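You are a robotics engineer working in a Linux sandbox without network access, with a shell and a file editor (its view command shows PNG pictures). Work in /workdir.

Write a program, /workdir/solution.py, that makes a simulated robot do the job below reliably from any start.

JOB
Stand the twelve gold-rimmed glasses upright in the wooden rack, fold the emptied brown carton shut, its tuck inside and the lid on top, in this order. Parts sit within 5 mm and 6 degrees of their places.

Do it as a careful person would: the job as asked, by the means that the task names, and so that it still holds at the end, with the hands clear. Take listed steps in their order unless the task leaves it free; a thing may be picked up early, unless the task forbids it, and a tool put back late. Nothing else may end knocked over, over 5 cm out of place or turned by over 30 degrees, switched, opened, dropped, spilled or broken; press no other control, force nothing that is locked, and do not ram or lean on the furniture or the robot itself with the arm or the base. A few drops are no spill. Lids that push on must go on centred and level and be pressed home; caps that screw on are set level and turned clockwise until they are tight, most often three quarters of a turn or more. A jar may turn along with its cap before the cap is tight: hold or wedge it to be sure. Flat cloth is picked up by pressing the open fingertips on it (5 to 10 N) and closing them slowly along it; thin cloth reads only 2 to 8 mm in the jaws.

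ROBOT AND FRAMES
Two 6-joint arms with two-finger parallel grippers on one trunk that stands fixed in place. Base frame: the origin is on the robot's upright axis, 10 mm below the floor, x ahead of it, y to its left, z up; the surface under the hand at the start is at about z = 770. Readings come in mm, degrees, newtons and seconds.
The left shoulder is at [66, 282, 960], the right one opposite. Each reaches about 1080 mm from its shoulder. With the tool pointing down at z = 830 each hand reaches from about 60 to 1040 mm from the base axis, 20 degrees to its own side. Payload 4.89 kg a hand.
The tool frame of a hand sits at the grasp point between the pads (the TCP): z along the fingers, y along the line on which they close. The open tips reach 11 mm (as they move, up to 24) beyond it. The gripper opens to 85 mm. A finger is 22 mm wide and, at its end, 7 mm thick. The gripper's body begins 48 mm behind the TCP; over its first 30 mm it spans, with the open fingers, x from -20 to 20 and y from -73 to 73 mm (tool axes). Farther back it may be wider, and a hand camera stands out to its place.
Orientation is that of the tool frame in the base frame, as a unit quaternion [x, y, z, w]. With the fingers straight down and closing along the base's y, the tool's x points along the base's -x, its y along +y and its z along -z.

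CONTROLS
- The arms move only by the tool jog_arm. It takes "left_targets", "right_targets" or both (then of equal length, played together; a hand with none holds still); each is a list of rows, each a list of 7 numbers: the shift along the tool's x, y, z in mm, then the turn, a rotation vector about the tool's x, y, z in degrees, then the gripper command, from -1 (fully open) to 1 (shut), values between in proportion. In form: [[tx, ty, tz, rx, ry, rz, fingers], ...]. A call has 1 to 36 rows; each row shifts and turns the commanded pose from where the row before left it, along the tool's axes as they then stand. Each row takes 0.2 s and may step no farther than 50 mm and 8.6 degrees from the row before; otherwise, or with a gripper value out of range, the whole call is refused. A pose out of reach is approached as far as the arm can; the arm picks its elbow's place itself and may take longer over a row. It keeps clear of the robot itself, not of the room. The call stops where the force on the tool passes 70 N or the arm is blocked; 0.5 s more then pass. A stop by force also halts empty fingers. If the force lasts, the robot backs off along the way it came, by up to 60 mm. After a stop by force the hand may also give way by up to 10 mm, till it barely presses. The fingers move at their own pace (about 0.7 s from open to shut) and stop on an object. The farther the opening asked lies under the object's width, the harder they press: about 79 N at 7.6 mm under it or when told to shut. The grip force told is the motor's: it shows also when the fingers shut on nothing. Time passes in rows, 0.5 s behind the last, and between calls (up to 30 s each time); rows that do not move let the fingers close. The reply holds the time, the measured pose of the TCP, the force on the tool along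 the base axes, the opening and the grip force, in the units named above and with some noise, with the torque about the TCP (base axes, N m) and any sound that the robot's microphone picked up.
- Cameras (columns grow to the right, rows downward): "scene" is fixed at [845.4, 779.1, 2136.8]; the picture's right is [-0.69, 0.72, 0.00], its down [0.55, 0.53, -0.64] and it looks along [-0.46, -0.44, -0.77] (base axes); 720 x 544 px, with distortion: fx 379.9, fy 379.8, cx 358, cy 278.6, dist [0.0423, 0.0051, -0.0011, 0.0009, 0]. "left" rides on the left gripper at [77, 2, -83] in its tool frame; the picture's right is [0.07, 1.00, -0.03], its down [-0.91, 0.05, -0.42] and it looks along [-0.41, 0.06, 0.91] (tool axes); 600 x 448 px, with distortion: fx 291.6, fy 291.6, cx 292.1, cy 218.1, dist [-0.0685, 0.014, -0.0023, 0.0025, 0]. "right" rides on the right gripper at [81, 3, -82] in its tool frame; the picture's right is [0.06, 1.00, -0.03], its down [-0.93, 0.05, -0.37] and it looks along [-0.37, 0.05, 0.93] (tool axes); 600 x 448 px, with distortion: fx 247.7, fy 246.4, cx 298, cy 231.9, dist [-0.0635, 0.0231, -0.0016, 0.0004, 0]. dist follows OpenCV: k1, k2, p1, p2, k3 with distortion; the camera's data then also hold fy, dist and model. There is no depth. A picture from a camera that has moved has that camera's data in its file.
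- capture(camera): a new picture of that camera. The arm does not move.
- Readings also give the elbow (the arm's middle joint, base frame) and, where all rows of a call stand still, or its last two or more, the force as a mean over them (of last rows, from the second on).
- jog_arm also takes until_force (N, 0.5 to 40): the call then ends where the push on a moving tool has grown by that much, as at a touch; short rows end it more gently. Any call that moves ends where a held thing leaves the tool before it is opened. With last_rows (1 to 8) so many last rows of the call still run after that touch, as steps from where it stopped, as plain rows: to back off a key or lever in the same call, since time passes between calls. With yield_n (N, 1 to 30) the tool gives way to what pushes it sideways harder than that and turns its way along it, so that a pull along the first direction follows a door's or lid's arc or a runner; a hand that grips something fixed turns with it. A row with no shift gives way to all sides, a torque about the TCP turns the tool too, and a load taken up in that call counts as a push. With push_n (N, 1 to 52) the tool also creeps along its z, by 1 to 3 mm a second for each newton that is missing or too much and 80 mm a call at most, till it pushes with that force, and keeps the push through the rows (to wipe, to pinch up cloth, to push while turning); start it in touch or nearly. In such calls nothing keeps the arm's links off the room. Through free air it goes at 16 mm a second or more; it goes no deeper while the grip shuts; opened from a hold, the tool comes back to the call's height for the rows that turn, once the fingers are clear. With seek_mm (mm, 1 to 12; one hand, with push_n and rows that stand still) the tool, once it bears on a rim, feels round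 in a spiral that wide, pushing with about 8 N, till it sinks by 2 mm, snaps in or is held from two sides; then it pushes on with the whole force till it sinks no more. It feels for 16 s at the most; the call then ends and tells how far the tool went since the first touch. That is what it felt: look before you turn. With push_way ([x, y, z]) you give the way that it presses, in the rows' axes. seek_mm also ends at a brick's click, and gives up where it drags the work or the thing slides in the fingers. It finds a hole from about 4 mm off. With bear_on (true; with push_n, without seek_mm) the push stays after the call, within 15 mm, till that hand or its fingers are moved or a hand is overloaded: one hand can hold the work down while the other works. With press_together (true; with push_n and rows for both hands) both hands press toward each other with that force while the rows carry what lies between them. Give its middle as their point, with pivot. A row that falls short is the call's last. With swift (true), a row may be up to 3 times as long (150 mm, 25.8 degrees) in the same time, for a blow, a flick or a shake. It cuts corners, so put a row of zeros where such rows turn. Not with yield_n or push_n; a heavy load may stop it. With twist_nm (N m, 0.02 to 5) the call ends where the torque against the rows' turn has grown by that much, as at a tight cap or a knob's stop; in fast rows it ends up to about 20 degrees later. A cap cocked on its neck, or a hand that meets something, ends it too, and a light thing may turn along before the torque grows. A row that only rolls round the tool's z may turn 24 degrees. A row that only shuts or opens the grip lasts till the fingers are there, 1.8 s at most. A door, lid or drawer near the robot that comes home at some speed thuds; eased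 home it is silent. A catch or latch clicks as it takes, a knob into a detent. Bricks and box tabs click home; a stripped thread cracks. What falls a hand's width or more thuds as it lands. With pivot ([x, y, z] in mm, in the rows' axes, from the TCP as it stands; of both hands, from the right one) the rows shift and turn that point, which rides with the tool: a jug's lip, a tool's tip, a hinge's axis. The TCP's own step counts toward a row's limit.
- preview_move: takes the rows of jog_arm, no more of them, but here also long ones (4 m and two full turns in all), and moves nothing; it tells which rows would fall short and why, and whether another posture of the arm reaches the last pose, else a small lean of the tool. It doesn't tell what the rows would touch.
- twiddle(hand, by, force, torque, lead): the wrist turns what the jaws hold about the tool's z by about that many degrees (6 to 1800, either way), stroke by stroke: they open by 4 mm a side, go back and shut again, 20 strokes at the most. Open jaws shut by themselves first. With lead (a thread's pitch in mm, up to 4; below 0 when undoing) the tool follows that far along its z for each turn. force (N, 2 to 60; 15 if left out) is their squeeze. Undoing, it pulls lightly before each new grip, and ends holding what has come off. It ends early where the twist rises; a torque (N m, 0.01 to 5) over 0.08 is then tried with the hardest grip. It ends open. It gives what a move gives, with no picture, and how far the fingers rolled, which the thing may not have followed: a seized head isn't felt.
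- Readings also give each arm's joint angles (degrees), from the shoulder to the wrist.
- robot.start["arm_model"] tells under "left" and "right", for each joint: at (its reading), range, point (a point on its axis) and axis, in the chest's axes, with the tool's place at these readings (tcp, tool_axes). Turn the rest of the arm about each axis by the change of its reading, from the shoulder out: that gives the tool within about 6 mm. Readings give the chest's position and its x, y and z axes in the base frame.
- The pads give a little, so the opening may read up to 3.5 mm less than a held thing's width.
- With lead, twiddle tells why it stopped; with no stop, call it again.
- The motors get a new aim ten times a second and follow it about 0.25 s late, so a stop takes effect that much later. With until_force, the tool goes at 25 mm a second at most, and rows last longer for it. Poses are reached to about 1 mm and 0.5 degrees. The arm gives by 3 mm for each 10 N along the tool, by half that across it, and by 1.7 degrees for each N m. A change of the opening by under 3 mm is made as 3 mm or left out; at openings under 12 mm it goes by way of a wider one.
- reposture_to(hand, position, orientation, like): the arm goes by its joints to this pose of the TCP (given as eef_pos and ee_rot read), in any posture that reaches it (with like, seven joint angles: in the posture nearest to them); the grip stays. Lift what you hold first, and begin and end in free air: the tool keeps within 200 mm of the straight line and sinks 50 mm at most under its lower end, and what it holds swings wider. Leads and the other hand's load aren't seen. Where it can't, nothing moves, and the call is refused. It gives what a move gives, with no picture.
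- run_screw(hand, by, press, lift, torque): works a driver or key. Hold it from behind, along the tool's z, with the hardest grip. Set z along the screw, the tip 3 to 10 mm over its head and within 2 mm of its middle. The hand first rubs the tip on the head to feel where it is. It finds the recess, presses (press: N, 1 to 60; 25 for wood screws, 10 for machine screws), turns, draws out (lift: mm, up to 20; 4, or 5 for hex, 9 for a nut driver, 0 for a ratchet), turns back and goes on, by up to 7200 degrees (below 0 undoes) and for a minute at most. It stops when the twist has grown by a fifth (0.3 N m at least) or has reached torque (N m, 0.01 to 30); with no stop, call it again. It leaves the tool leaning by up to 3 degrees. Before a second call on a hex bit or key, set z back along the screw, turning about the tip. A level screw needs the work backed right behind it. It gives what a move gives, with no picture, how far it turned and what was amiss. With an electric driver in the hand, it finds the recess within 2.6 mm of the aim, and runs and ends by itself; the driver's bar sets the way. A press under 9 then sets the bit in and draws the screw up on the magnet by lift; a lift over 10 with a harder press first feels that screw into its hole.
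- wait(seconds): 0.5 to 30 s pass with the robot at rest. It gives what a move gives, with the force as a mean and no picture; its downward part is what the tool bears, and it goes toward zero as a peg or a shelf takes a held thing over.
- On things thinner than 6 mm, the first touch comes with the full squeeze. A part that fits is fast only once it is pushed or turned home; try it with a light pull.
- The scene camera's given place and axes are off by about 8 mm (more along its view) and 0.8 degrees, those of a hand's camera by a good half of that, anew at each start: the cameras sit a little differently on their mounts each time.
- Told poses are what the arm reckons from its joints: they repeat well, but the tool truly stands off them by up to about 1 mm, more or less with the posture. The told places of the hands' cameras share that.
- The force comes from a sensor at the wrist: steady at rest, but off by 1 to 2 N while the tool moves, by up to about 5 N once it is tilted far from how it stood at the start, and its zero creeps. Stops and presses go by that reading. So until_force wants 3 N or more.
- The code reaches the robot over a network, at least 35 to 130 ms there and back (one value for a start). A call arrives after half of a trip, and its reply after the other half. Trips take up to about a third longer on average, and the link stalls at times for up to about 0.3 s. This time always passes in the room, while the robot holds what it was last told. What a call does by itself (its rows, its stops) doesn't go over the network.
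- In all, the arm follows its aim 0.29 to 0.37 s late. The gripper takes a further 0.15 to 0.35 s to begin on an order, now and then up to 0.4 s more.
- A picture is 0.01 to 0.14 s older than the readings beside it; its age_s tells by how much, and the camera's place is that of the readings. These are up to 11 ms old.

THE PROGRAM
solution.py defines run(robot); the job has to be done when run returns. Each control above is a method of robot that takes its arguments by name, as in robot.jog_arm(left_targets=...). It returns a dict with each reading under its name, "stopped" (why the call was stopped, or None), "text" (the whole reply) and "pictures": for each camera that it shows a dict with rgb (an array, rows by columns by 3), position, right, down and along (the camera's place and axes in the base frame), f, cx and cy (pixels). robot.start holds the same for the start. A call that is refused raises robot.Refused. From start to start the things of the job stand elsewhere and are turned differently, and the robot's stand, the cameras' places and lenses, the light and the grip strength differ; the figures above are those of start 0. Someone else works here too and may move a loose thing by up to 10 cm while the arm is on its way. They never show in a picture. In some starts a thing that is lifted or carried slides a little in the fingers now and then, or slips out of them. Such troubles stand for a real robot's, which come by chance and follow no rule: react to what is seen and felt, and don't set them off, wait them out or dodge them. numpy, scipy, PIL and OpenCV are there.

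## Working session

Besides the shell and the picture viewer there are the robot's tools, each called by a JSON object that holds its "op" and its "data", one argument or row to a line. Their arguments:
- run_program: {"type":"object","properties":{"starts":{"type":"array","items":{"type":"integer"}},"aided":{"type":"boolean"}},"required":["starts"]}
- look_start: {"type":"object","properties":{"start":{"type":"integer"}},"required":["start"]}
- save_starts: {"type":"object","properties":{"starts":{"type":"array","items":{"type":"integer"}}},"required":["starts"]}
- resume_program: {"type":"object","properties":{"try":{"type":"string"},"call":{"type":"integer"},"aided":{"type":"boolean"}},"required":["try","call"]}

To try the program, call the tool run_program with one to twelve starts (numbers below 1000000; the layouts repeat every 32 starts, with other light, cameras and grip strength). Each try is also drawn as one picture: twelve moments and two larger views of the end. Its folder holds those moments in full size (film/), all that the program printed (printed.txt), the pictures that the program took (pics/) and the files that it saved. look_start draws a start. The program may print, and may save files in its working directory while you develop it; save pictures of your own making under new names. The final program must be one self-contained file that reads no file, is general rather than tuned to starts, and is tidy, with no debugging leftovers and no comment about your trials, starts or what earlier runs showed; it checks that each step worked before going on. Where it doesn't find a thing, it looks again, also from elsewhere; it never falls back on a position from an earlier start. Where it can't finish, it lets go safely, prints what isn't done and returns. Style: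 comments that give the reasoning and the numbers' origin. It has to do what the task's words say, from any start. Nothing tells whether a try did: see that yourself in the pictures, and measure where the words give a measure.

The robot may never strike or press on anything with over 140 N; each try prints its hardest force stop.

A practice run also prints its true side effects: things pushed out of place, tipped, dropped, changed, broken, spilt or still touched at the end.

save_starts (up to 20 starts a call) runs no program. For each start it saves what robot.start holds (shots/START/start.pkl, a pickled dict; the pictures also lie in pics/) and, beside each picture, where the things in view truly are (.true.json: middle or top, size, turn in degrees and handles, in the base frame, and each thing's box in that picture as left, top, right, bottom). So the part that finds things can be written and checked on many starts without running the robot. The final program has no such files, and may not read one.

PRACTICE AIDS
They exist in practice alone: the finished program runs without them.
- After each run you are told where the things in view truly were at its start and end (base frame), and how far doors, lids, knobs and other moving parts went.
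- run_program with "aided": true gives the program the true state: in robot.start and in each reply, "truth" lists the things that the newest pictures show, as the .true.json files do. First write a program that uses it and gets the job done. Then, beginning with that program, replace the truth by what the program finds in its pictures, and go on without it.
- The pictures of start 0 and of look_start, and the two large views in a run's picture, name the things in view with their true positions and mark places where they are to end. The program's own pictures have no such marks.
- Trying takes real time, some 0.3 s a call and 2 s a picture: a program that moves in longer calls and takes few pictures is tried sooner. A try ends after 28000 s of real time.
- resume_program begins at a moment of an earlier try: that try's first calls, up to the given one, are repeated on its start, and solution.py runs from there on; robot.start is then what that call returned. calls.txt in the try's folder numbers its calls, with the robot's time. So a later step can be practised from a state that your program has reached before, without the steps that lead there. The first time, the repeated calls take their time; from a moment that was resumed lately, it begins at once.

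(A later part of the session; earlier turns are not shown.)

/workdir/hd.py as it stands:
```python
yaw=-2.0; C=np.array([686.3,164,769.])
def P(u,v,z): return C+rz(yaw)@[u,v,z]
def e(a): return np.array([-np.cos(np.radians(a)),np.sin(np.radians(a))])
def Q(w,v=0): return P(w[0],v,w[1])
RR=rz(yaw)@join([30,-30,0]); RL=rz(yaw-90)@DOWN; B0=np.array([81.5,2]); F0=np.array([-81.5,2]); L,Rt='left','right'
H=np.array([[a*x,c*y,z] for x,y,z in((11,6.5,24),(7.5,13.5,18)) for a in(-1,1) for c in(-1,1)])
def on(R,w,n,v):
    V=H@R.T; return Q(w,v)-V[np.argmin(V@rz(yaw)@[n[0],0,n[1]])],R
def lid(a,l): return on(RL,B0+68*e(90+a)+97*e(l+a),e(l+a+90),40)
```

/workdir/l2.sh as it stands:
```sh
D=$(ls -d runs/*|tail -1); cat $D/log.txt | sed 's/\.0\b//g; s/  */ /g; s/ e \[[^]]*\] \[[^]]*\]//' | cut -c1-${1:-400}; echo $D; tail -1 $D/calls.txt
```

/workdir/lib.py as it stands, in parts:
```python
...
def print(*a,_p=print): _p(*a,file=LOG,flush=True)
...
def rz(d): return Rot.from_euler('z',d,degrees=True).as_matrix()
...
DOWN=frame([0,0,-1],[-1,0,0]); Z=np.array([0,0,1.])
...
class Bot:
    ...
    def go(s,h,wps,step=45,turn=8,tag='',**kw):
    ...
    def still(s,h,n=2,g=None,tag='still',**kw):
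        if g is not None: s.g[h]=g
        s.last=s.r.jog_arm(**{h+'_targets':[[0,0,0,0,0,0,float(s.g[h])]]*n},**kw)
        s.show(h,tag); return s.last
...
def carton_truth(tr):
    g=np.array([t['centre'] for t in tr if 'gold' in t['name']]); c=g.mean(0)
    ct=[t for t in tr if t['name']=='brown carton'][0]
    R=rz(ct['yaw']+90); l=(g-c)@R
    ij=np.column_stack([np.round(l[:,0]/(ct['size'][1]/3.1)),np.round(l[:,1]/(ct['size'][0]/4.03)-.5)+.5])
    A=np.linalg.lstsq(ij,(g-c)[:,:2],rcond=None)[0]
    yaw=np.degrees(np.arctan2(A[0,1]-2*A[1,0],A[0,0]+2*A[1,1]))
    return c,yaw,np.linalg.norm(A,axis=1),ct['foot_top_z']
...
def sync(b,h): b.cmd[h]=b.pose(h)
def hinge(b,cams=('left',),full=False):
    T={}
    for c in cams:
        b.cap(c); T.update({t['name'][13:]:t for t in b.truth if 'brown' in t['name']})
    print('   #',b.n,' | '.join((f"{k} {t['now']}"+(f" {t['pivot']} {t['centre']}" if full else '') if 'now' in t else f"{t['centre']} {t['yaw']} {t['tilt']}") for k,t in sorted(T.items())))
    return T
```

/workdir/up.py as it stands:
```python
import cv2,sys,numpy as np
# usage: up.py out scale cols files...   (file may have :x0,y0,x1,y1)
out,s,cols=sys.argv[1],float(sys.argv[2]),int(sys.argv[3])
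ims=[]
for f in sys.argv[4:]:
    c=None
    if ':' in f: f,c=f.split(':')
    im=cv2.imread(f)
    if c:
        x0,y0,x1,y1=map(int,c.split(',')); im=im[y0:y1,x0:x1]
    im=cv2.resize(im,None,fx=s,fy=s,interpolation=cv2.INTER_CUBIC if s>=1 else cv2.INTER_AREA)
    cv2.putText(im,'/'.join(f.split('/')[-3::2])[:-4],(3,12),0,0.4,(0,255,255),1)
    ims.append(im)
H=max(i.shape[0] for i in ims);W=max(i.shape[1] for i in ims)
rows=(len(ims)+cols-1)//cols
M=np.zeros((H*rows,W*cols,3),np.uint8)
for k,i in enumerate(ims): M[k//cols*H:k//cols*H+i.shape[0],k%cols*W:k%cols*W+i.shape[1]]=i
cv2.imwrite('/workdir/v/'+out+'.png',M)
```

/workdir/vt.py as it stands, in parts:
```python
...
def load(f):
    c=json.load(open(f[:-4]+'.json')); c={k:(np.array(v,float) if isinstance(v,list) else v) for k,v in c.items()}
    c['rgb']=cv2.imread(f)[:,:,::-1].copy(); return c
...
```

```bash
cd /workdir && python3 -c "
import pickle,glob
for f in sorted(glob.glob('runs/02[0-8]_start0/cap*.pkl')):
    d=pickle.load(open(f,'rb'))
    n=[t['name'] for t in d['truth']]
    print(f[5:8],f[-16:-4],len(n),sum('gold' in x for x in n),[(t['name'][13:],t.get('now')) for t in d['truth'] if 'now' in t and 'brown' in t['name']])
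" | awk 'NR%2==0' | head -50
```

```text
020 cap002_right 16 12 [('slotted tuck', 5.3), ('top flap', 77.3)]
020 /cap004_left 16 12 [('slotted tuck', 5.4), ('top flap', 77.5)]
020 cap006_right 16 12 [('slotted tuck', 5.4), ('top flap', 77.5)]
020 cap008_right 16 12 [('slotted tuck', 5.4), ('top flap', 77.5)]
020 cap010_right 16 12 [('slotted tuck', 5.4), ('top flap', 77.5)]
020 cap012_right 16 12 [('slotted tuck', 5.4), ('front wall', 90.0)]
020 cap014_right 16 12 [('front wall', 90.0), ('slotted tuck', 5.4)]
020 /cap016_left 16 12 [('front wall', 90.0), ('slotted tuck', 5.4)]
021 cap001_right 16 12 [('slotted tuck', 0.9), ('top flap', 91.2)]
021 cap003_right 16 12 [('slotted tuck', 10.7), ('top flap', 68.3)]
021 cap005_right 16 12 [('slotted tuck', 10.7), ('top flap', 67.0)]
021 cap007_right 16 12 [('slotted tuck', 10.7), ('top flap', 85.9)]
021 /cap009_left 16 12 [('front wall', 90.0), ('slotted tuck', 10.7)]
021 /cap011_left 16 12 [('lid', 60.4), ('back wall', 44.5)]
021 cap013_right 16 12 [('front wall', 90.0), ('top flap', 85.9)]
021 cap015_right 16 12 [('front wall', 90.0), ('top flap', 85.9)]
021 cap017_right 16 12 [('front wall', 90.0), ('slotted tuck', 10.7)]
022 cap002_right 16 12 [('slotted tuck', 3.9), ('top flap', 74.9)]
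022 cap004_right 16 12 [('slotted tuck', 6.0), ('top flap', 86.8)]
022 cap006_right 16 12 [('slotted tuck', 6.1), ('top flap', 86.3)]
022 cap008_right 16 12 [('front wall', 90.0), ('top flap', 86.3)]
022 cap010_right 16 12 [('front wall', 90.0), ('top flap', 86.3)]
022 cap012_right 16 12 [('front wall', 90.0), ('top flap', 86.3)]
022 /cap014_left 16 12 [('front wall', 90.0), ('back wall', 45.0)]
022 /cap016_left 16 12 [('lid', 60.4), ('back wall', 45.0)]
022 cap018_right 16 12 [('lid', 66.5), ('back wall', 46.3)]
022 cap020_right 16 12 [('front wall', 90.0), ('back wall', 46.3)]
022 cap022_right 16 12 [('lid', 66.5), ('back wall', 46.3)]
024 /cap002_left 16 12 [('top flap', 85.4), ('slotted tuck', 0.3)]
024 /cap004_left 16 12 [('top flap', 85.2), ('slotted tuck', 0.3)]
024 /cap006_left 16 12 [('top flap', 85.2), ('slotted tuck', 0.3)]
024 /cap008_left 16 12 [('top flap', 85.1), ('slotted tuck', 0.3)]
024 /cap010_left 16 12 [('top flap', 47.0), ('slotted tuck', 0.3)]
024 /cap012_left 16 12 [('top flap', 27.2), ('slotted tuck', 0.3)]
024 /cap014_left 16 12 [('top flap', 20.7), ('slotted tuck', 0.3)]
024 /cap016_left 16 12 [('top flap', -0.0), ('slotted tuck', 0.3)]
024 /cap018_left 16 12 [('top flap', -0.0), ('slotted tuck', 0.3)]
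024 /cap020_left 16 12 [('top flap', 0.6), ('slotted tuck', 0.3)]
025 /cap001_left 16 12 [('front wall', 90.0), ('top flap', 54.5)]
026 /cap001_left 16 12 [('top flap', -0.0), ('slotted tuck', 0.3)]
026 /cap003_left 16 12 [('top flap', -0.0), ('slotted tuck', 0.3)]
026 /cap005_left 16 12 [('top flap', -0.0), ('lid', 2.1)]
026 /cap007_left 16 12 [('top flap', -0.0), ('lid', -0.0)]
026 cap009_right 16 12 [('top flap', -0.0), ('lid', -0.0)]
026 /cap011_left 16 12 [('top flap', -0.0), ('slotted tuck', 0.3)]
027 /cap002_left 16 12 [('top flap', -0.0), ('slotted tuck', 0.3)]
027 /cap004_left 16 12 [('top flap', -0.0), ('slotted tuck', 0.3)]
028 /cap002_left 16 12 [('top flap', -0.0), ('slotted tuck', 0.3)]
028 /cap004_left 16 12 [('top flap', -0.0), ('slotted tuck', 0.3)]
028 /cap006_left 16 12 [('top flap', -0.0), ('slotted tuck', 0.3)]
```

```bash
cd /workdir && python3 up.py a 0.8 3 runs/028_start0/pics/39{0,2,4,6,8}_left.png runs/028_start0/film/11_633s.png && cat runs/028_start0/solution.py | tail -12
```

```text
def e(a): return np.array([-np.cos(np.radians(a)),np.sin(np.radians(a))])
def Q(w,v=0): return P(w[0],v,w[1])
RR=rz(yaw)@join([30,-30,0]); RL=rz(yaw-90)@DOWN; B0=np.array([81.5,2]); F0=np.array([-81.5,2]); L,Rt='left','right'
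H=np.array([[a*x,c*y,z] for x,y,z in((11,6.5,24),(7.5,13.5,18)) for a in(-1,1) for c in(-1,1)])
def on(R,w,n,v):
    V=H@R.T; return Q(w,v)-V[np.argmin(V@rz(yaw)@[n[0],0,n[1]])],R
def lid(a,l): return on(RL,B0+68*e(90+a)+97*e(l+a),e(l+a+90),40)
def run(robot):
    b=Bot(robot); b.g={L:1,Rt:1}
    for a in (10,20,30): b.go(L,[lid(x,0) for x in np.linspace(a,a+10,8)]); hinge(b,(L,),True)
    for l in (0,25,50): b.go(L,[lid(40,x) for x in np.linspace(l,l+25,12)]); hinge(b,(L,),True)
    b.go(L,[(P(230,40,170),RL),(P(230,40,260),RL)],step=10); hinge(b,(L,),True)
```

```bash
cd /workdir && python3 -c "
import pickle,glob
for f in sorted(glob.glob('runs/014_start0/cap*.pkl')):
    d=pickle.load(open(f,'rb'))
    n=[t['name'] for t in d['truth']]
    print(f[-16:-4],len(n),sum('gold' in x for x in n),[(t['name'][13:],t.get('now')) for t in d['truth'] if 'now' in t and 'brown' in t['name']],[x for x in n if 'gold' not in x and 'brown' not in x and 'rack' not in x])
" | awk 'NR%5==0' | head -50
```

```text
/cap005_left 16 12 [('lid', 60.0), ('back wall', 40.1)] []
cap010_right 16 12 [('slotted tuck', 40.0), ('top flap', 87.1)] []
/cap015_left 16 12 [('lid', 60.0), ('back wall', 40.2)] []
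/cap020_left 16 12 [('front wall', 90.0), ('top flap', 87.2)] []
/cap025_left 16 12 [('slotted tuck', 40.0), ('top flap', 87.2)] []
/cap030_left 16 12 [('front wall', 90.0), ('top flap', 87.3)] []
/cap035_left 16 12 [('front wall', 90.0), ('top flap', 87.3)] []
cap040_right 16 12 [('slotted tuck', 40.0)] ['measuring jug']
cap045_right 16 12 [('slotted tuck', 40.0), ('top flap', 87.6)] []
/cap050_left 16 12 [('front wall', 90.0), ('back wall', 40.8)] []
cap055_right 16 12 [] ['measuring jug', 'kitchen scale tare button']
cap060_right 16 12 [] ['kitchen scale tare button', 'measuring jug']
/cap065_left 16 12 [('lid', 60.3), ('front wall', 90.0)] []
/cap070_left 16 12 [('lid', 60.3), ('back wall', 41.2)] []
/cap075_left 16 12 [('lid', 60.1), ('front wall', 90.0)] []
```

View /workdir/v/a.png

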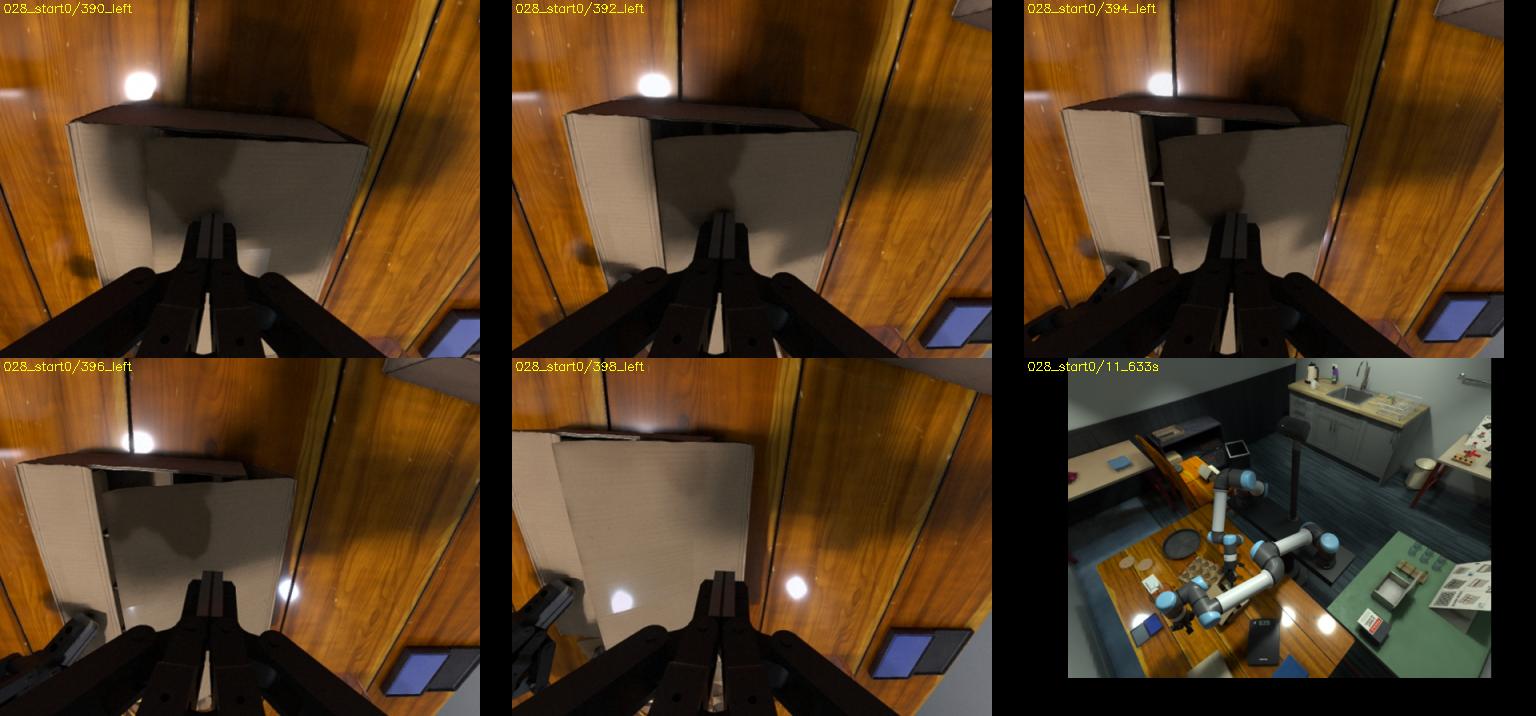

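```bash
cd /workdir && cat > e15.py <<'E'
def run(robot):
    b=Bot(robot); b.g={L:1,Rt:1}
    b.still(Rt,8,push_n=35,push_way=[float(x) for x in RR.T@-Z],bear_on=True)
    R=rz(yaw)@DOWN; way=[float(x) for x in R.T@rz(yaw)@[-1,0,0]]
    b.go(L,[lid(x,0) for x in np.linspace(10,40,10)]+[on(R,[150,140],[1,0],20)],step=25); sync(b,L); hinge(b,(L,),True)
    for z,f in ((55,5),(55,22),(8,22)):
        b.go(L,[on(R,[150,z],[1,0],0)],step=20)
        b.go(L,[on(R,[125,z],[1,0],0),on(R,[84,z],[1,0],0)],step=6); b.still(L,4); b.still(L,10,push_n=f,push_way=way); hinge(b,(L,),True)
        sync(b,L); b.go(L,[on(R,[135,z],[1,0],0)],step=4); sync(b,L); b.still(L,4); b.go(L,[on(R,[190,80],[1,0],0)],step=20); hinge(b,(L,),True)
E
cat lib.py hd.py e15.py > solution.py
```

```text
(no output)
```

{"op": "resume_program", "data": {
  "try": "runs/026_start0",
  "call": 336,
  "aided": true
}}

```text
start 0: the program ran to its end; ended at 671 s after 30 calls; force stops 0; side effects: dozen carton lid is still touched; dozen carton flap is still touched; picture: runs/030_start0/film.png
truly, at the start (base frame, mm): wooden glass rack middle [694.0, -105.0, 778.0], turned -74.0 degrees; gold-rimmed shot glass middle [853.0, 236.0, 803.0], turned -93.0 degrees; gold-rimmed shot glass middle [850.0, 185.0, 803.0], turned -93.0 degrees; gold-rimmed shot glass middle [848.0, 134.0, 803.0], turned -93.0 degrees; gold-rimmed shot glass middle [845.0, 82.0, 803.0], turned -93.0 degrees; gold-rimmed shot glass middle [800.0, 239.0, 803.0], turned -93.0 degrees; gold-rimmed shot glass middle [798.0, 188.0, 803.0], turned -93.0 degrees; gold-rimmed shot glass middle [795.0, 136.0, 803.0], turned -93.0 degrees; gold-rimmed shot glass middle [792.0, 85.0, 803.0], turned -93.0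 degrees; gold-rimmed shot glass middle [748.0, 242.0, 803.0], turned -93.0 degrees; gold-rimmed shot glass middle [745.0, 190.0, 803.0], turned -93.0 degrees; gold-rimmed shot glass middle [742.0, 139.0, 803.0], turned -93.0 degrees; gold-rimmed shot glass middle [739.0, 88.0, 803.0], turned -93.0 degrees; brown carton middle [796.0, 162.0, 802.0], turned -93.0 degrees; kitchen scale tare button middle [664.0, 374.0, 789.0], slid to -0.0 (shut 0.0, open 2.0); brown carton slotted tuck middle [604.0, 172.0, 782.0], turned to 40.0 degrees (shut 0.0, open 80.0)
truly, at the end (base frame, mm): wooden glass rack middle [694.0, -106.0, 778.0], turned -74.0 degrees; gold-rimmed shot glass middle [687.0, -76.0, 809.0], turned -94.0 degrees; gold-rimmed shot glass middle [719.0, -196.0, 809.0], turned 65.0 degrees; gold-rimmed shot glass middle [645.0, -153.0, 809.0], turned -94.0 degrees; gold-rimmed shot glass middle [659.0, -212.0, 809.0], turned 70.0 degrees; gold-rimmed shot glass middle [702.0, -136.0, 809.0], turned 63.0 degrees; gold-rimmed shot glass middle [625.0, -93.0, 809.0], turned -94.0 degrees; gold-rimmed shot glass middle [780.0, -178.0, 809.0], turned 64.0 degrees; gold-rimmed shot glass middle [726.0, 0.0, 809.0], turned -94.0 degrees; gold-rimmed shot glass middle [611.0, -34.0, 809.0], turned -94.0 degrees; gold-rimmed shot glass middle [763.0, -118.0, 809.0], turned 65.0 degrees; gold-rimmed shot glass middle [666.0, -17.0, 809.0], turned -94.0 degrees; gold-rimmed shot glass middle [745.0, -58.0, 809.0], turned 68.0 degrees; brown carton middle [683.0, 167.0, 802.0], turned -90.0 degrees; brown carton top flap middle [628.0, 167.0, 837.0], turned to -0.0 degrees (shut 0.0, open 100.0); brown carton slotted tuck middle [655.0, 167.0, 827.0], turned to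 0.3 degrees (shut 0.0, open 80.0)
truly, parts that move: kitchen scale tare button slides from 0 (shut) to 2 (open) mm: -0 at the start, -0 to -0 on the way, -0 at the end; brown carton slotted tuck turns from 0 (shut) to 80 (open) degrees: 40 at the start, 0.3 to 40 on the way, 0.3 at the end; brown carton top flap turns from 0 (shut) to 100 (open) degrees: -0 at the start, -0 to -0 on the way, -0 at the end; brown carton back wall turns from 0 (shut) to 90 (open) degrees: 2.6 at the start, -0 to 2.6 on the way, -0 at the end
```

```bash
cd /workdir && sh l2.sh 260
```

```text
still r t 614.9 [623.4 125.5 860.1] F [-2.92, -5.27, 29.21] gap 0 62.2 
go l t 620.1 [848.4 184.3 933.3] F [0.6, 0.5, -0.7] gap 0 63 
 # 1 [687, 165, 802] -92 0 | slotted tuck 0.3 [658, 166, 837] [658, 166, 827] | top flap -0 [605, 168, 837] [632, 167, 837]
go l t 623 [848.1 164.7 847.6] F [0.4, 1.1, -0.1] gap 0 63 
go l t 626.1 [782.6 167.2 847.3] F [0.8, 0.7, -0.4] gap 0 63.1 
still l t 627.8 [782.6 167.3 847.3] F [0.87, 0.49, -0.06] gap 0 69.3 
still l t 630.5 [779.1 167.7 847.6] F [2.55, 0.41, -0.21] gap 0 68.7 
 # 2 [687, 165, 802] -92 0 | back wall -0 [768, 163, 771] [768, 163, 805] | top flap -0 [605, 168, 837] [632, 167, 837]
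go l t 634.3 [831.1 165.5 847.2] F [0.1, 0.9, -0.6] gap 0 63.5 
still l t 635.9 [831.1 165.4 847.3] F [0.11, 0.95, -0.51] gap 0 63.2 
go l t 637.5 [887.3 163.9 872.8] F [0.5, 0.6, -0.3] gap 0 62.5 
 # 3 [687, 165, 802] -92 0 | slotted tuck 0.3 [658, 166, 837] [658, 166, 827] | top flap -0 [605, 168, 837] [632, 167, 837]
go l t 639 [847.3 165.1 848.5] F [0.7, 0.6, 0.1] gap 0 63 
go l t 642.3 [781.4 167.8 848.3] F [0.8, 0.4, -0.1] gap 0 62.6 
still l t 643.9 [781.4 167.9 848.2] F [0.99, 0.61, -0.26] gap 0 63.3 
still l t 646.6 [773.8 169.9 848.6] F [14.59, 3.27, -0.31] gap 0 68.8 {'heard': 'thud'}
 # 4 [681, 166, 802] -90 0 | back wall -0 [763, 166, 772] [763, 166, 806] | top flap -0 [600, 167, 837] [627, 167, 837]
go l t 650.6 [826.7 163.2 846.8] F [0.2, 0.7, 0] gap 0 63 
still l t 652.2 [826.6 163.2 846.7] F [0.3, 0.63, -0.03] gap 0 63 
go l t 653.9 [887.4 162.9 872.8] F [0.5, 0.8, -0.7] gap 0 62.9 
 # 5 [685, 167, 802] -91 0 | slotted tuck 0.3 [656, 167, 837] [656, 167, 827] | top flap -0 [603, 167, 837] [630, 167, 837]
go l t 655.8 [847.9 164.4 801.3] F [1, 0.6, 0.5] gap 0 63.3 
go l t 659 [781.4 166.4 801.1] F [1.4, 0.3, -0.8] gap 0 63.4 
still l t 660.6 [781.4 166.4 801.1] F [1.5, 0.36, -0.2] gap 0 62.6 
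still l t 663.4 [775.1 168.9 801.5] F [16.4, 1.09, -1.72] gap 0 63 
 # 6 [680, 167, 802] -90 0 | back wall -0 [761, 168, 771] [761, 168, 805] | top flap -0 [598, 167, 837] [625, 167, 837]
go l t 667.3 [827.2 163.2 800.6] F [0.5, 0.7, 0.1] gap 0 63.2 
still l t 668.9 [827.2 163.2 800.8] F [0.49, 0.55, -0.13] gap 0 62.4 
go l t 670.7 [886.8 164.1 873.1] F [0.6, 0.7, -0.2] gap 0 62.9 
 # 7 [683, 167, 802] -90 0 | slotted tuck 0.3 [655, 167, 837] [655, 167, 827] | top flap -0 [602, 167, 837] [628, 167, 837]
runs/030_start0
366 670.8 s capture
```

```bash
cd /workdir && python3 up.py a 0.6 4 runs/030_start0/pics/*_left.png
```

```text
(no output)
```

View /workdir/v/a.png

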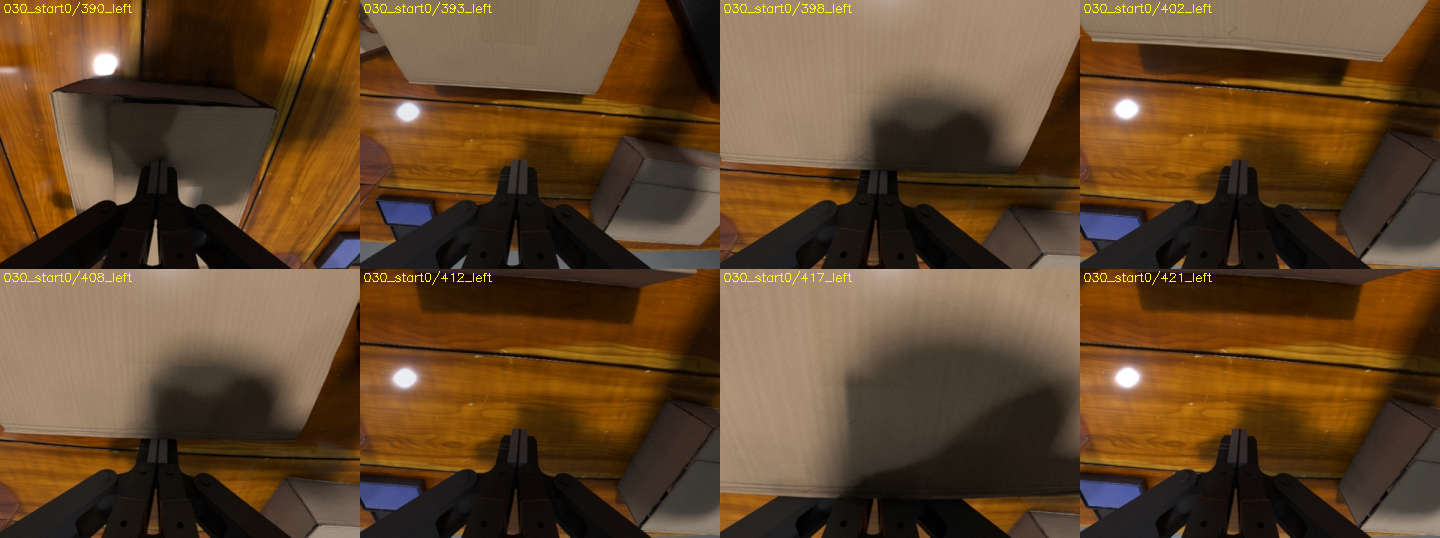

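View /workdir/runs/030_start0/film.png

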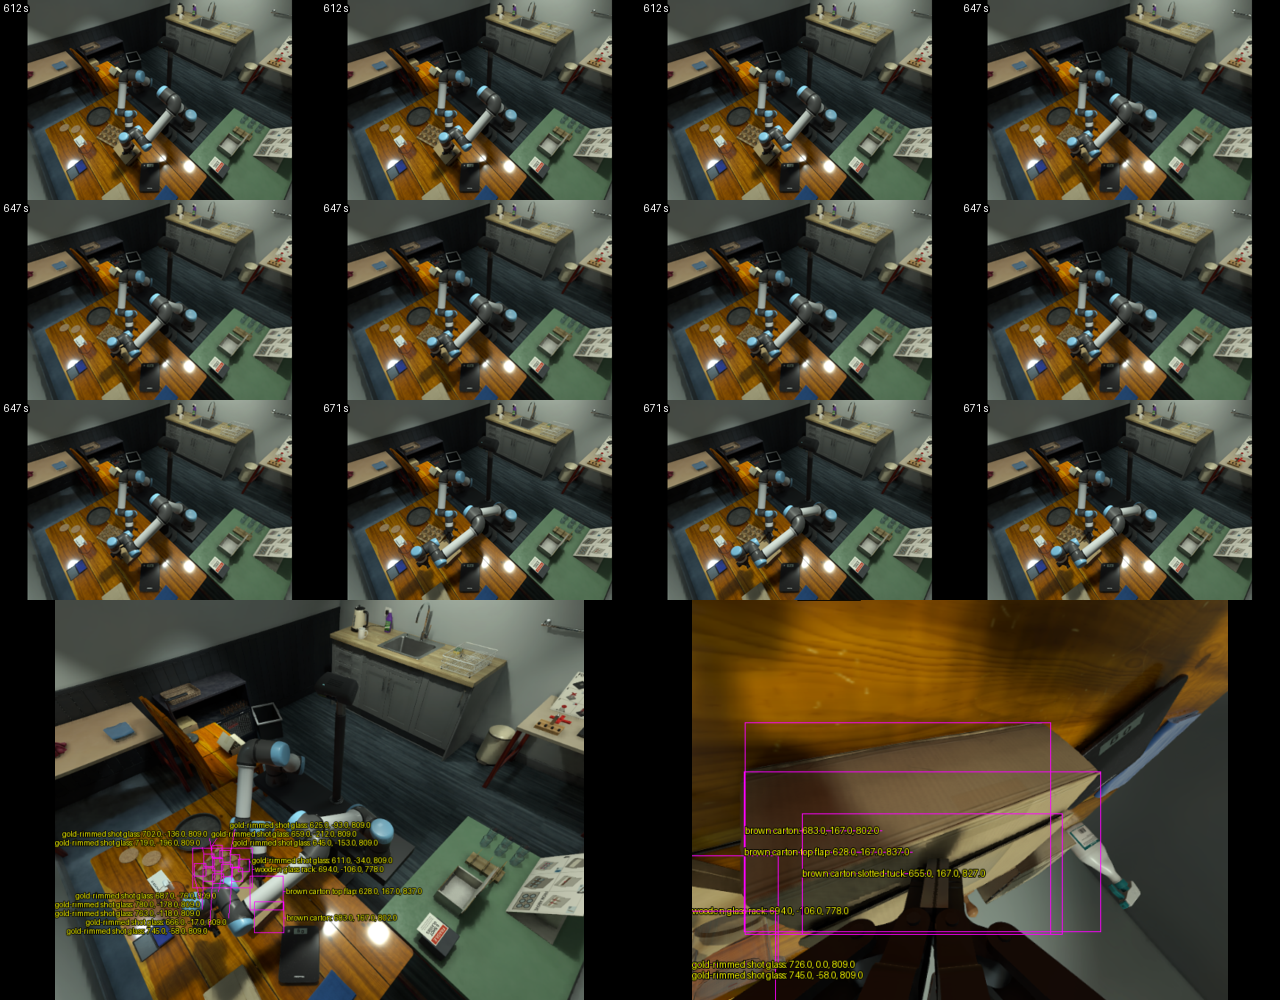

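```bash
cd /workdir && cat > e16.py <<'E'
yaw=0; C=np.array([683.3,167,769.])
def run(robot):
    b=Bot(robot); b.g={L:1,Rt:1}
    R=rz(yaw)@DOWN
    b.go(L,[on(R,[190,120],[1,0],0),on(RL,[-20,120],[0,1],40)]); sync(b,L)
    b.go(L,[on(RL,[-20,73],[0,1],40)],step=15); b.still(L,10,push_n=30,bear_on=True)
    p=b.cmd[Rt][0]
    b.go(Rt,[(p+[-5,0,15],RR),on(RR,[-110,75],[-1,0],-20),on(RR,[-110,52],[-1,0],-20)],step=8); sync(b,Rt); hinge(b,(Rt,),True)
    b.go(Rt,[on(RR,[-86,52],[-1,0],-20)],step=6); b.still(Rt,3)
    b.still(Rt,14,push_n=14,push_way=[float(x) for x in RR.T@rz(yaw)@[1,0,0]]); hinge(b,(Rt,),True)
    sync(b,Rt); b.go(Rt,[on(RR,[-110,52],[-1,0],-20),on(RR,[-200,152],[-1,0],-50)],step=8)
    sync(b,L); p=b.cmd[L][0]
    b.go(L,[(p+20*Z,RL)],step=2); b.still(L,4); hinge(b,(L,Rt),True)
    b.go(L,[(p+120*Z,RL)],step=8); b.still(L,4); hinge(b,(L,Rt),True)
    robot.wait(seconds=20); hinge(b,(L,Rt),True)
E
cat lib.py hd.py e16.py > solution.py
```

```text
(no output)
```

{"op": "resume_program", "data": {
  "try": "runs/030_start0",
  "call": 366,
  "aided": true
}}

```text
start 0: the program ran to its end; ended at 726 s after 21 calls; force stops 0; side effects: none; picture: runs/031_start0/film.png
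truly, at the start (base frame, mm): wooden glass rack middle [694.0, -105.0, 778.0], turned -74.0 degrees; gold-rimmed shot glass middle [853.0, 236.0, 803.0], turned -93.0 degrees; gold-rimmed shot glass middle [850.0, 185.0, 803.0], turned -93.0 degrees; gold-rimmed shot glass middle [848.0, 134.0, 803.0], turned -93.0 degrees; gold-rimmed shot glass middle [845.0, 82.0, 803.0], turned -93.0 degrees; gold-rimmed shot glass middle [800.0, 239.0, 803.0], turned -93.0 degrees; gold-rimmed shot glass middle [798.0, 188.0, 803.0], turned -93.0 degrees; gold-rimmed shot glass middle [795.0, 136.0, 803.0], turned -93.0 degrees; gold-rimmed shot glass middle [792.0, 85.0, 803.0], turned -93.0 degrees; gold-rimmed shot glass middle [748.0, 242.0, 803.0], turned -93.0 degrees; gold-rimmed shot glass middle [745.0, 190.0, 803.0], turned -93.0 degrees; gold-rimmed shot glass middle [742.0, 139.0, 803.0], turned -93.0 degrees; gold-rimmed shot glass middle [739.0, 88.0, 803.0], turned -93.0 degrees; brown carton middle [796.0, 162.0, 802.0], turned -93.0 degrees; kitchen scale tare button middle [664.0, 374.0, 789.0], slid to -0.0 (shut 0.0, open 2.0); brown carton slotted tuck middle [604.0, 172.0, 782.0], turned to 40.0 degrees (shut 0.0, open 80.0)
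truly, at the end (base frame, mm): wooden glass rack middle [694.0, -106.0, 778.0], turned -74.0 degrees; gold-rimmed shot glass middle [687.0, -76.0, 809.0], turned -94.0 degrees; gold-rimmed shot glass middle [719.0, -196.0, 809.0], turned 65.0 degrees; gold-rimmed shot glass middle [645.0, -153.0, 809.0], turned -94.0 degrees; gold-rimmed shot glass middle [659.0, -212.0, 809.0], turned 70.0 degrees; gold-rimmed shot glass middle [702.0, -136.0, 809.0], turned 63.0 degrees; gold-rimmed shot glass middle [625.0, -93.0, 809.0], turned -94.0 degrees; gold-rimmed shot glass middle [780.0, -178.0, 809.0], turned 64.0 degrees; gold-rimmed shot glass middle [726.0, 0.0, 809.0], turned -94.0 degrees; gold-rimmed shot glass middle [611.0, -34.0, 809.0], turned -94.0 degrees; gold-rimmed shot glass middle [763.0, -118.0, 809.0], turned 65.0 degrees; gold-rimmed shot glass middle [666.0, -17.0, 809.0], turned -94.0 degrees; gold-rimmed shot glass middle [745.0, -58.0, 809.0], turned 68.0 degrees; brown carton middle [687.0, 168.0, 802.0], turned -88.0 degrees; brown carton slotted tuck middle [504.0, 160.0, 811.0], turned to 0.4 degrees (shut 0.0, open 80.0); brown carton lid middle [748.0, 170.0, 861.0], turned to 0.0 degrees (shut 0.0, open 100.0)
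truly, parts that move: kitchen scale tare button slides from 0 (shut) to 2 (open) mm: -0 at the start, -0 to -0 on the way, -0 at the end; brown carton slotted tuck turns from 0 (shut) to 80 (open) degrees: 40 at the start, 0.3 to 40 on the way, 0.4 at the end; brown carton top flap turns from 0 (shut) to 100 (open) degrees: -0 at the start, -0 to 54 on the way, 54 at the end; brown carton back wall turns from 0 (shut) to 90 (open) degrees: 2.6 at the start, -0 to 2.6 on the way, -0 at the end; brown carton front wall turns from 0 (shut) to 90 (open) degrees: 0.4 at the start, -0 to 0.4 on the way, -0 at the end; brown carton lid turns from 0 (shut) to 100 (open) degrees: -0 at the start, -0 to -0 on the way, 0 at the end
```

```bash
cd /workdir && sh l2.sh 260;  python3 up.py a 0.6 4 $(ls runs/031_start0/pics/*.png | tail -8)
```

```text
go l t 674.2 [671. 217. 914.2] F [1.4, 0.6, -0.2] gap 0 62.7 
go l t 675.8 [669.8 217.8 865.3] F [0.8, 0, 0.2] gap 0 63 
still l t 678.7 [670.1 217.6 862.9] F [-4.76, 2.02, 24.53] gap 0 68.5 {'left_still pressing with': 30}
go r t 682.4 [551. 142.4 819.1] F [-0.4, -2.9, 0] gap 0 63.2 {'left_still pressing with': 30}
 # 1 [686, 167, 802] -90 0 | front wall 0.4 [605, 167, 771] [604, 167, 804] | lid -0 [767, 166, 839] [705, 167, 839]
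go r t 684.4 [574.9 143.2 836.3] F [-0.3, -2.2, -0.2] gap 0 62.5 {'left_still pressing with': 30}
still r t 685.8 [574.8 143.3 836.2] F [-0.53, -2.47, -0.26] gap 0 62.8 {'left_still pressing with': 30}
still r t 689.4 [590.7 142.7 836.1] F [-8.35, -5.06, -0.13] gap 0 68.3 {'left_still pressing with': 30}
 # 2 [693, 169, 802] -88 0 | front wall -0 [612, 165, 771] [612, 166, 804] | top flap 0.4 [612, 166, 837] [638, 167, 837]
go r t 695.1 [464.1 113.9 935.2] F [0.2, -2.8, 0] gap 0 62.8 {'left_still pressing with': 30}
go l t 698.1 [670.1 217.6 867. ] F [1.1, 0.4, -0.5] gap 0 63.2 
still l t 699.7 [670.1 217.6 867. ] F [0.98, 0.49, -0.51] gap 0 63.1 
 # 4 [687, 168, 802] -88 0 | lid -0 [771, 171, 839] [708, 169, 842] | top flap -0 [600, 164, 837] [626, 165, 839]
go l t 703.3 [671.4 218. 967.1] F [0.7, 0.8, -0.5] gap 0 62.8 
still l t 704.9 [671.5 218. 967. ] F [0.87, 0.85, -0.78] gap 0 63 
 # 6 [687, 168, 802] -88 0 | lid 0 [802, 172, 831] [748, 170, 861] | slotted tuck 0.4 [498, 160, 803] [504, 160, 811]
 # 8 [687, 168, 802] -88 0 | lid 0 [802, 172, 831] [748, 170, 861] | slotted tuck 0.4 [498, 160, 803] [504, 160, 811]
runs/031_start0
387 726.0 s capture
```

View /workdir/v/a.png

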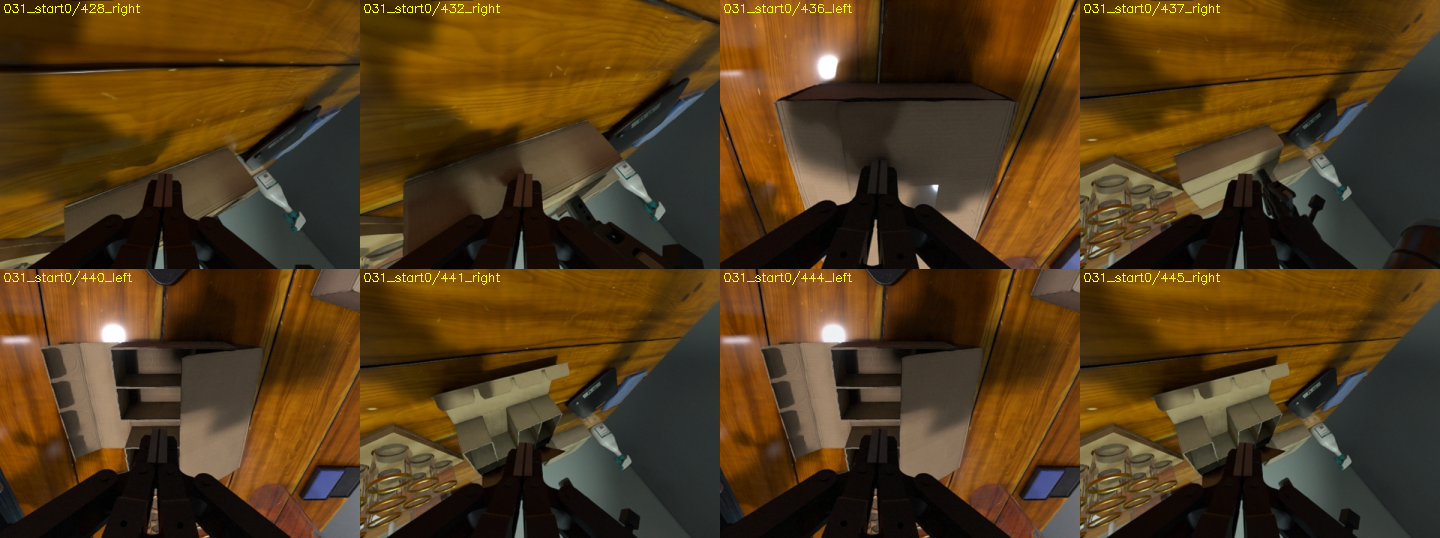

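```bash
cd /workdir && python3 -c "
import json,glob
for s in range(32):
    d=json.load(open(f'shots/{s}/pics/000_scene.true.json'))
    d=d if isinstance(d,list) else d['things']
    c=[t for t in d if t['name']=='brown carton'][0]
    print(s,c['centre'],c['yaw'],c['size'][0],[(t['name'][13:],t['now']) for t in d if 'now' in t and 'brown' in t['name']])
" | sed 's/\.0//g'; cat e11.py | head -30; grep '#' runs/022_start0/log.txt | tail -5 | cut -c1-200
```

```text
0 [796, 162, 802] -93 207 [('slotted tuck', 40)]
1 [837, 232, 794] -107 210 [('slotted tuck', 40)]
2 [827, 174, 790] -101 221 [('slotted tuck', 40)]
3 [779, 84, 787] -94 225 []
4 [791, 289, 799] -85 220 [('slotted tuck', 40)]
5 [786, 157, 801] -89 203 []
6 [771, 270, 786] -94 222 [('slotted tuck', 40)]
7 [740, 215, 791] -90 213 []
8 [803, 190, 786] -84 204 []
9 [674, 155, 792] -89 203 []
10 [794, 287, 793] -78 214 [('slotted tuck', 40)]
11 [829, 145, 803] -113 219 []
12 [787, 226, 801] -90 224 [('slotted tuck', 40), ('top flap', 87.1)]
13 [706, 235, 800] -72 206 []
14 [831, 159, 793] -91 207 [('slotted tuck', 40)]
15 [844, 133, 802] -108 223 [('slotted tuck', 40)]
16 [760, 283, 790] -84 206 []
17 [846, 144, 794] -81 216 [('slotted tuck', 40), ('top flap', 87.1)]
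18 [857, 170, 789] -99 209 [('slotted tuck', 40)]
19 [850, 117, 785] -93 194 []
20 [771, 73, 790] -104 216 []
21 [766, 196, 791] -83 215 []
22 [800, 167, 785] -87 200 []
23 [833, 211, 792] -96 224 [('slotted tuck', 40), ('top flap', 87.1)]
24 [824, 223, 797] -94 214 [('slotted tuck', 40)]
25 [797, 239, 787] -96 219 [('slotted tuck', 40)]
26 [724, 256, 800] -87 218 []
27 [784, 81, 785] -115 203 [('slotted tuck', 40), ('top flap', 87)]
28 [795, 153, 799] -82 199 []
29 [828, 183, 793] -99 222 []
30 [851, 261, 783] -101 196 [('slotted tuck', 40)]
31 [701, 255, 790] -101 218 [('slotted tuck', 40), ('top flap', 87.1)]
def run(robot):
    b=prefix(robot); L,Rt='left','right'
    def P(u,v,z): return np.array([796,147,769])+rz(-1.4)@[u,v,z]
    R=rz(-1.4+90)@DOWN
    b.go(L,[(P(-199,25,90),R,G(40))]); sync(b,L)
    b.go(L,[(P(-199,25,32),R)],step=15); b.still(L,2); hinge(b,(Rt,),True)
    b.still(L,3,G(14)); hinge(b,(Rt,))
    b.still(L,3,1); hinge(b,(L,Rt,),True)
    b.still(L,3,G(40)); hinge(b,(Rt,))
    robot.wait(seconds=5); hinge(b,(Rt,))
    R=rz(-1.4)@DOWN
    b.go(L,[(P(-199,25,200),b.cmd[L][1]),(P(110,0,170),R@ry(0),1)]); sync(b,L)
    hinge(b,(L,Rt,),True)
   # 17 [795.0, 147.0, 802.0] -91.0 0 | back wall 46.3 | lid 29.2
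   # 18 [795.0, 147.0, 802.0] -91.0 0 | back wall 46.3 | lid 66.5
   # 19 [795.0, 147.0, 802.0] -91.0 0 | back wall 46.3 | lid 66.5
   # 20 [795.0, 147.0, 802.0] -91.0 0 | back wall 46.3 | front wall 90.0
   # 22 [795.0, 147.0, 802.0] -91.0 0 | back wall 46.3 [877.0, 145.0, 771.0] [901.0, 144.0, 795.0] | lid 66.5 [926.0, 144.0, 818.0] [950.0, 143.0, 876.0]
```

```bash
cd /workdir && tail -14 runs/022_start0/solution.py; tail -22 runs/022_start0/log.txt | sed 's/\.0\b//g; s/  */ /g; s/ e \[[^]]*\] \[[^]]*\]//' | cut -c1-200
```

```text
    for a,z in ((f0,45),(45,65)): b.go(L,[at(TT(90,f),0) for f in np.linspace(a,z,6)]); hinge(b,(Rt,))
    b.go(L,[touch(F0+66*e(90)+43*e(90+f),e(f)) for f in np.linspace(65,90,6)]); hinge(b,(Rt,),True)
    b.go(L,[(b.cmd[L][0]-6*Z,R)],step=2,until_force=4); b.go(L,[(b.cmd[L][0]+60*Z,R)]); T=hinge(b,(L,Rt,),True)
    C[:2]=T['']['centre'][:2]
    def edge(a,l,out=0):
        w=B0+67.5*e(90+a)+124*e(l+a); return Q(w)-R@[11+out,0,tip(g)-22],R
    p=edge(42,60,12)[0]
    b.go(L,[(P(0,0,230),R),(np.r_[p[:2],769+230],R),(p,R)]); sync(b,L); hinge(b,(L,))
    b.go(L,[edge(a,60) for a in np.linspace(42,20,8)]); hinge(b,(Rt,))
    b.go(L,[edge(a,60) for a in np.linspace(20,0,8)]); hinge(b,(Rt,))
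    def lid(l): return touch(B0+67.5*e(90)+102*e(l),e(l+90))
    b.go(L,[lid(l) for l in np.linspace(60,30,8)]); hinge(b,(Rt,))
    b.go(L,[lid(l) for l in np.linspace(30,0,8)]); hinge(b,(Rt,))
    b.go(L,[(b.cmd[L][0]-6*Z,R)],step=2,until_force=4); b.go(L,[(b.cmd[L][0]+100*Z,R)]); T=hinge(b,(L,Rt,),True)
go l t 551.2 [742.1 148.7 892.6] F [0.2, 0.8, -0.9] gap 50.2 0 
 # 11 [801, 147, 802] -91 0 | front wall 90 | top flap 86.3
go l t 553.4 [752.6 148.5 878.2] F [0.4, 1.2, -0.8] gap 50.2 0.1 
 # 12 [801, 147, 802] -91 0 | front wall 90 | top flap 86.3
go l t 555.5 [756.9 148.1 861.5] F [0, 1.5, -0.3] gap 50.2 0.1 
 # 13 [801, 147, 802] -91 0 | front wall 90 [719, 149, 771] [686, 149, 771] | top flap 86.3 [654, 150, 771] [627, 151, 773]
go l t 557 [756.9 148.3 855.8] F [0.6, 1.4, -0.5] gap 50.2 0.1 
go l t 558.2 [757. 148.1 916.4] F [0.5, 1.1, -1] gap 50.2 0.1 
 # 15 [801, 147, 802] -91 0 | back wall 45 [882, 145, 771] [906, 144, 796] | front wall 90 [719, 149, 771] [686, 149, 771]
go l t 561.1 [972.8 143. 953.1] F [0.6, 1.2, -0.5] gap 50.2 0.1 
 # 16 [801, 147, 802] -91 0 | back wall 45 | lid 60.4
go l t 563.6 [894.3 144.4 961.8] F [0.7, 1.5, -1.1] gap 50.2 0 
 # 17 [795, 147, 802] -91 0 | back wall 46.3 | lid 29.2
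go l t 566.2 [830.6 146.1 951.1] F [0.7, 1.4, -0.7] gap 50.2 0 
 # 18 [795, 147, 802] -91 0 | back wall 46.3 | lid 66.5
go l t 568.7 [794. 146.8 914.1] F [0.3, 1.2, -0.3] gap 50.2 0 
 # 19 [795, 147, 802] -91 0 | back wall 46.3 | lid 66.5
go l t 571.2 [780.2 147. 863.3] F [0.8, 1.4, -0.2] gap 50.2 0.1 
 # 20 [795, 147, 802] -91 0 | back wall 46.3 | front wall 90
go l t 572.8 [780.2 146.8 857.3] F [0.3, 1.3, -0.5] gap 50.2 0.2 
go l t 574.2 [780.3 147.3 957.6] F [0.4, 1.1, -1] gap 50.2 0 
 # 22 [795, 147, 802] -91 0 | back wall 46.3 [877, 145, 771] [901, 144, 795] | lid 66.5 [926, 144, 818] [950, 143, 876]
```

```bash
cd /workdir && cat > e17.py <<'E'
def run(robot):
    global yaw,C
    b=Bot(robot)
    c,yaw,pitch,(z0,z1)=carton_truth(robot.start['truth']); sc=pitch[1]/51.3; C=np.r_[c[:2],z0]
    def lid(a,l): return on(RL,sc*(B0+68*e(90+a)+97*e(l+a)),e(l+a+90),0)
    b.go(Rt,[([420,-350,1000],rz(-90)@DOWN)])
    p=lid(40,80)[0]
    b.go(L,[(np.r_[p[:2],z0+260],RL,1),(p,RL)]); sync(b,L); hinge(b,(L,),True)
    def F(): b.still(L,5)
    F()
    for l in (45,30,15,0):
        b.go(L,[lid(40,x) for x in np.linspace(80,l,int((80-l)/4))]); F(); hinge(b,(L,))
        b.go(L,[lid(40,x) for x in np.linspace(l,80,int((80-l)/3))]); F(); hinge(b,(L,))
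    b.go(L,[lid(40,x) for x in np.linspace(80,0,16)])
    for a in (30,20,10,0):
        b.go(L,[lid(x,0) for x in np.linspace(45,a,int((45-a)/3))]); F(); hinge(b,(L,))
        b.go(L,[lid(x,0) for x in np.linspace(a,45,int((45-a)/2))]); F(); hinge(b,(L,))
    robot.wait(seconds=30); hinge(b,(L,))
E
cat lib.py hd.py e17.py > solution.py
```

```text
(no output)
```

{"op": "run_program", "data": {
  "starts": [9],
  "aided": true
}}

```text
start 9: the program ran to its end; ended at 129 s after 55 calls; force stops 0; side effects: dozen carton lid is still touched; picture: runs/032_start9/film.png
truly, at the start (base frame, mm): wooden glass rack middle [593.0, -119.0, 769.0], turned -89.0 degrees; gold-rimmed shot glass middle [724.0, 232.0, 793.0], turned -89.0 degrees; gold-rimmed shot glass middle [725.0, 182.0, 793.0], turned -89.0 degrees; gold-rimmed shot glass middle [726.0, 131.0, 793.0], turned -89.0 degrees; gold-rimmed shot glass middle [728.0, 81.0, 793.0], turned -89.0 degrees; gold-rimmed shot glass middle [672.0, 231.0, 793.0], turned -89.0 degrees; gold-rimmed shot glass middle [673.0, 180.0, 793.0], turned -89.0 degrees; gold-rimmed shot glass middle [675.0, 130.0, 793.0], turned -89.0 degrees; gold-rimmed shot glass middle [676.0, 80.0, 793.0], turned -89.0 degrees; gold-rimmed shot glass middle [620.0, 229.0, 793.0], turned -89.0 degrees; gold-rimmed shot glass middle [622.0, 179.0, 793.0], turned -89.0 degrees; gold-rimmed shot glass middle [623.0, 129.0, 793.0], turned -89.0 degrees; gold-rimmed shot glass middle [624.0, 79.0, 793.0], turned -89.0 degrees; brown carton middle [674.0, 155.0, 792.0], turned -89.0 degrees; kitchen scale tare button middle [505.0, 349.0, 780.0], slid to -0.0 (shut 0.0, open 2.0); kitchen scale middle [562.0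, 434.0, 769.0], turned -67.0 degrees
truly, at the end (base frame, mm): wooden glass rack middle [593.0, -119.0, 769.0], turned -89.0 degrees; gold-rimmed shot glass middle [672.0, 231.0, 793.0], turned -89.0 degrees; gold-rimmed shot glass middle [673.0, 180.0, 793.0], turned -89.0 degrees; gold-rimmed shot glass middle [675.0, 130.0, 793.0], turned -89.0 degrees; gold-rimmed shot glass middle [676.0, 80.0, 793.0], turned -89.0 degrees; gold-rimmed shot glass middle [620.0, 229.0, 793.0], turned -89.0 degrees; gold-rimmed shot glass middle [621.0, 179.0, 793.0], turned -89.0 degrees; gold-rimmed shot glass middle [623.0, 129.0, 793.0], turned -89.0 degrees; gold-rimmed shot glass middle [624.0, 79.0, 793.0], turned -89.0 degrees; brown carton middle [674.0, 155.0, 792.0], turned -89.0 degrees; brown carton lid middle [753.0, 157.0, 859.0], turned to 8.1 degrees (shut 0.0, open 100.0); brown carton back wall middle [774.0, 158.0, 788.0], turned to 38.5 degrees (shut 0.0, open 90.0); brown carton front wall middle [562.0, 152.0, 762.0], turned to 90.0 degrees (shut 0.0, open 90.0); brown carton top flap middle [504.0, 151.0, 763.0], turned to 88.8 degrees (shut 0.0, open 100.0); spare carton top flap middle [794.0, 431.0, 827.0], turned to -0.0 degrees (shut 0.0, open 100.0); brown carton slotted tuck middle [485.0, 150.0, 771.0], turned to 40.1 degrees (shut 0.0, open 80.0)
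truly, parts that move: kitchen scale tare button slides from 0 (shut) to 2 (open) mm: -0 at the start, -0 to -0 on the way, -0 at the end; brown carton lid turns from 0 (shut) to 100 (open) degrees: 60 at the start, -0 to 60.7 on the way, 8.1 at the end; brown carton back wall turns from 0 (shut) to 90 (open) degrees: 40.1 at the start, 0 to 40.1 on the way, 38.5 at the end; brown carton front wall turns from 0 (shut) to 90 (open) degrees: 90 at the start, 90 to 90 on the way, 90 at the end; brown carton top flap turns from 0 (shut) to 100 (open) degrees: 88.8 at the start, 88.8 to 88.8 on the way, 88.8 at the end; spare carton top flap turns from 0 (shut) to 100 (open) degrees: -0 at the start, -0 to -0 on the way, -0 at the end; brown carton slotted tuck turns from 0 (shut) to 80 (open) degrees: 40.1 at the start, 40.1 to 40.1 on the way, 40.1 at the end
```

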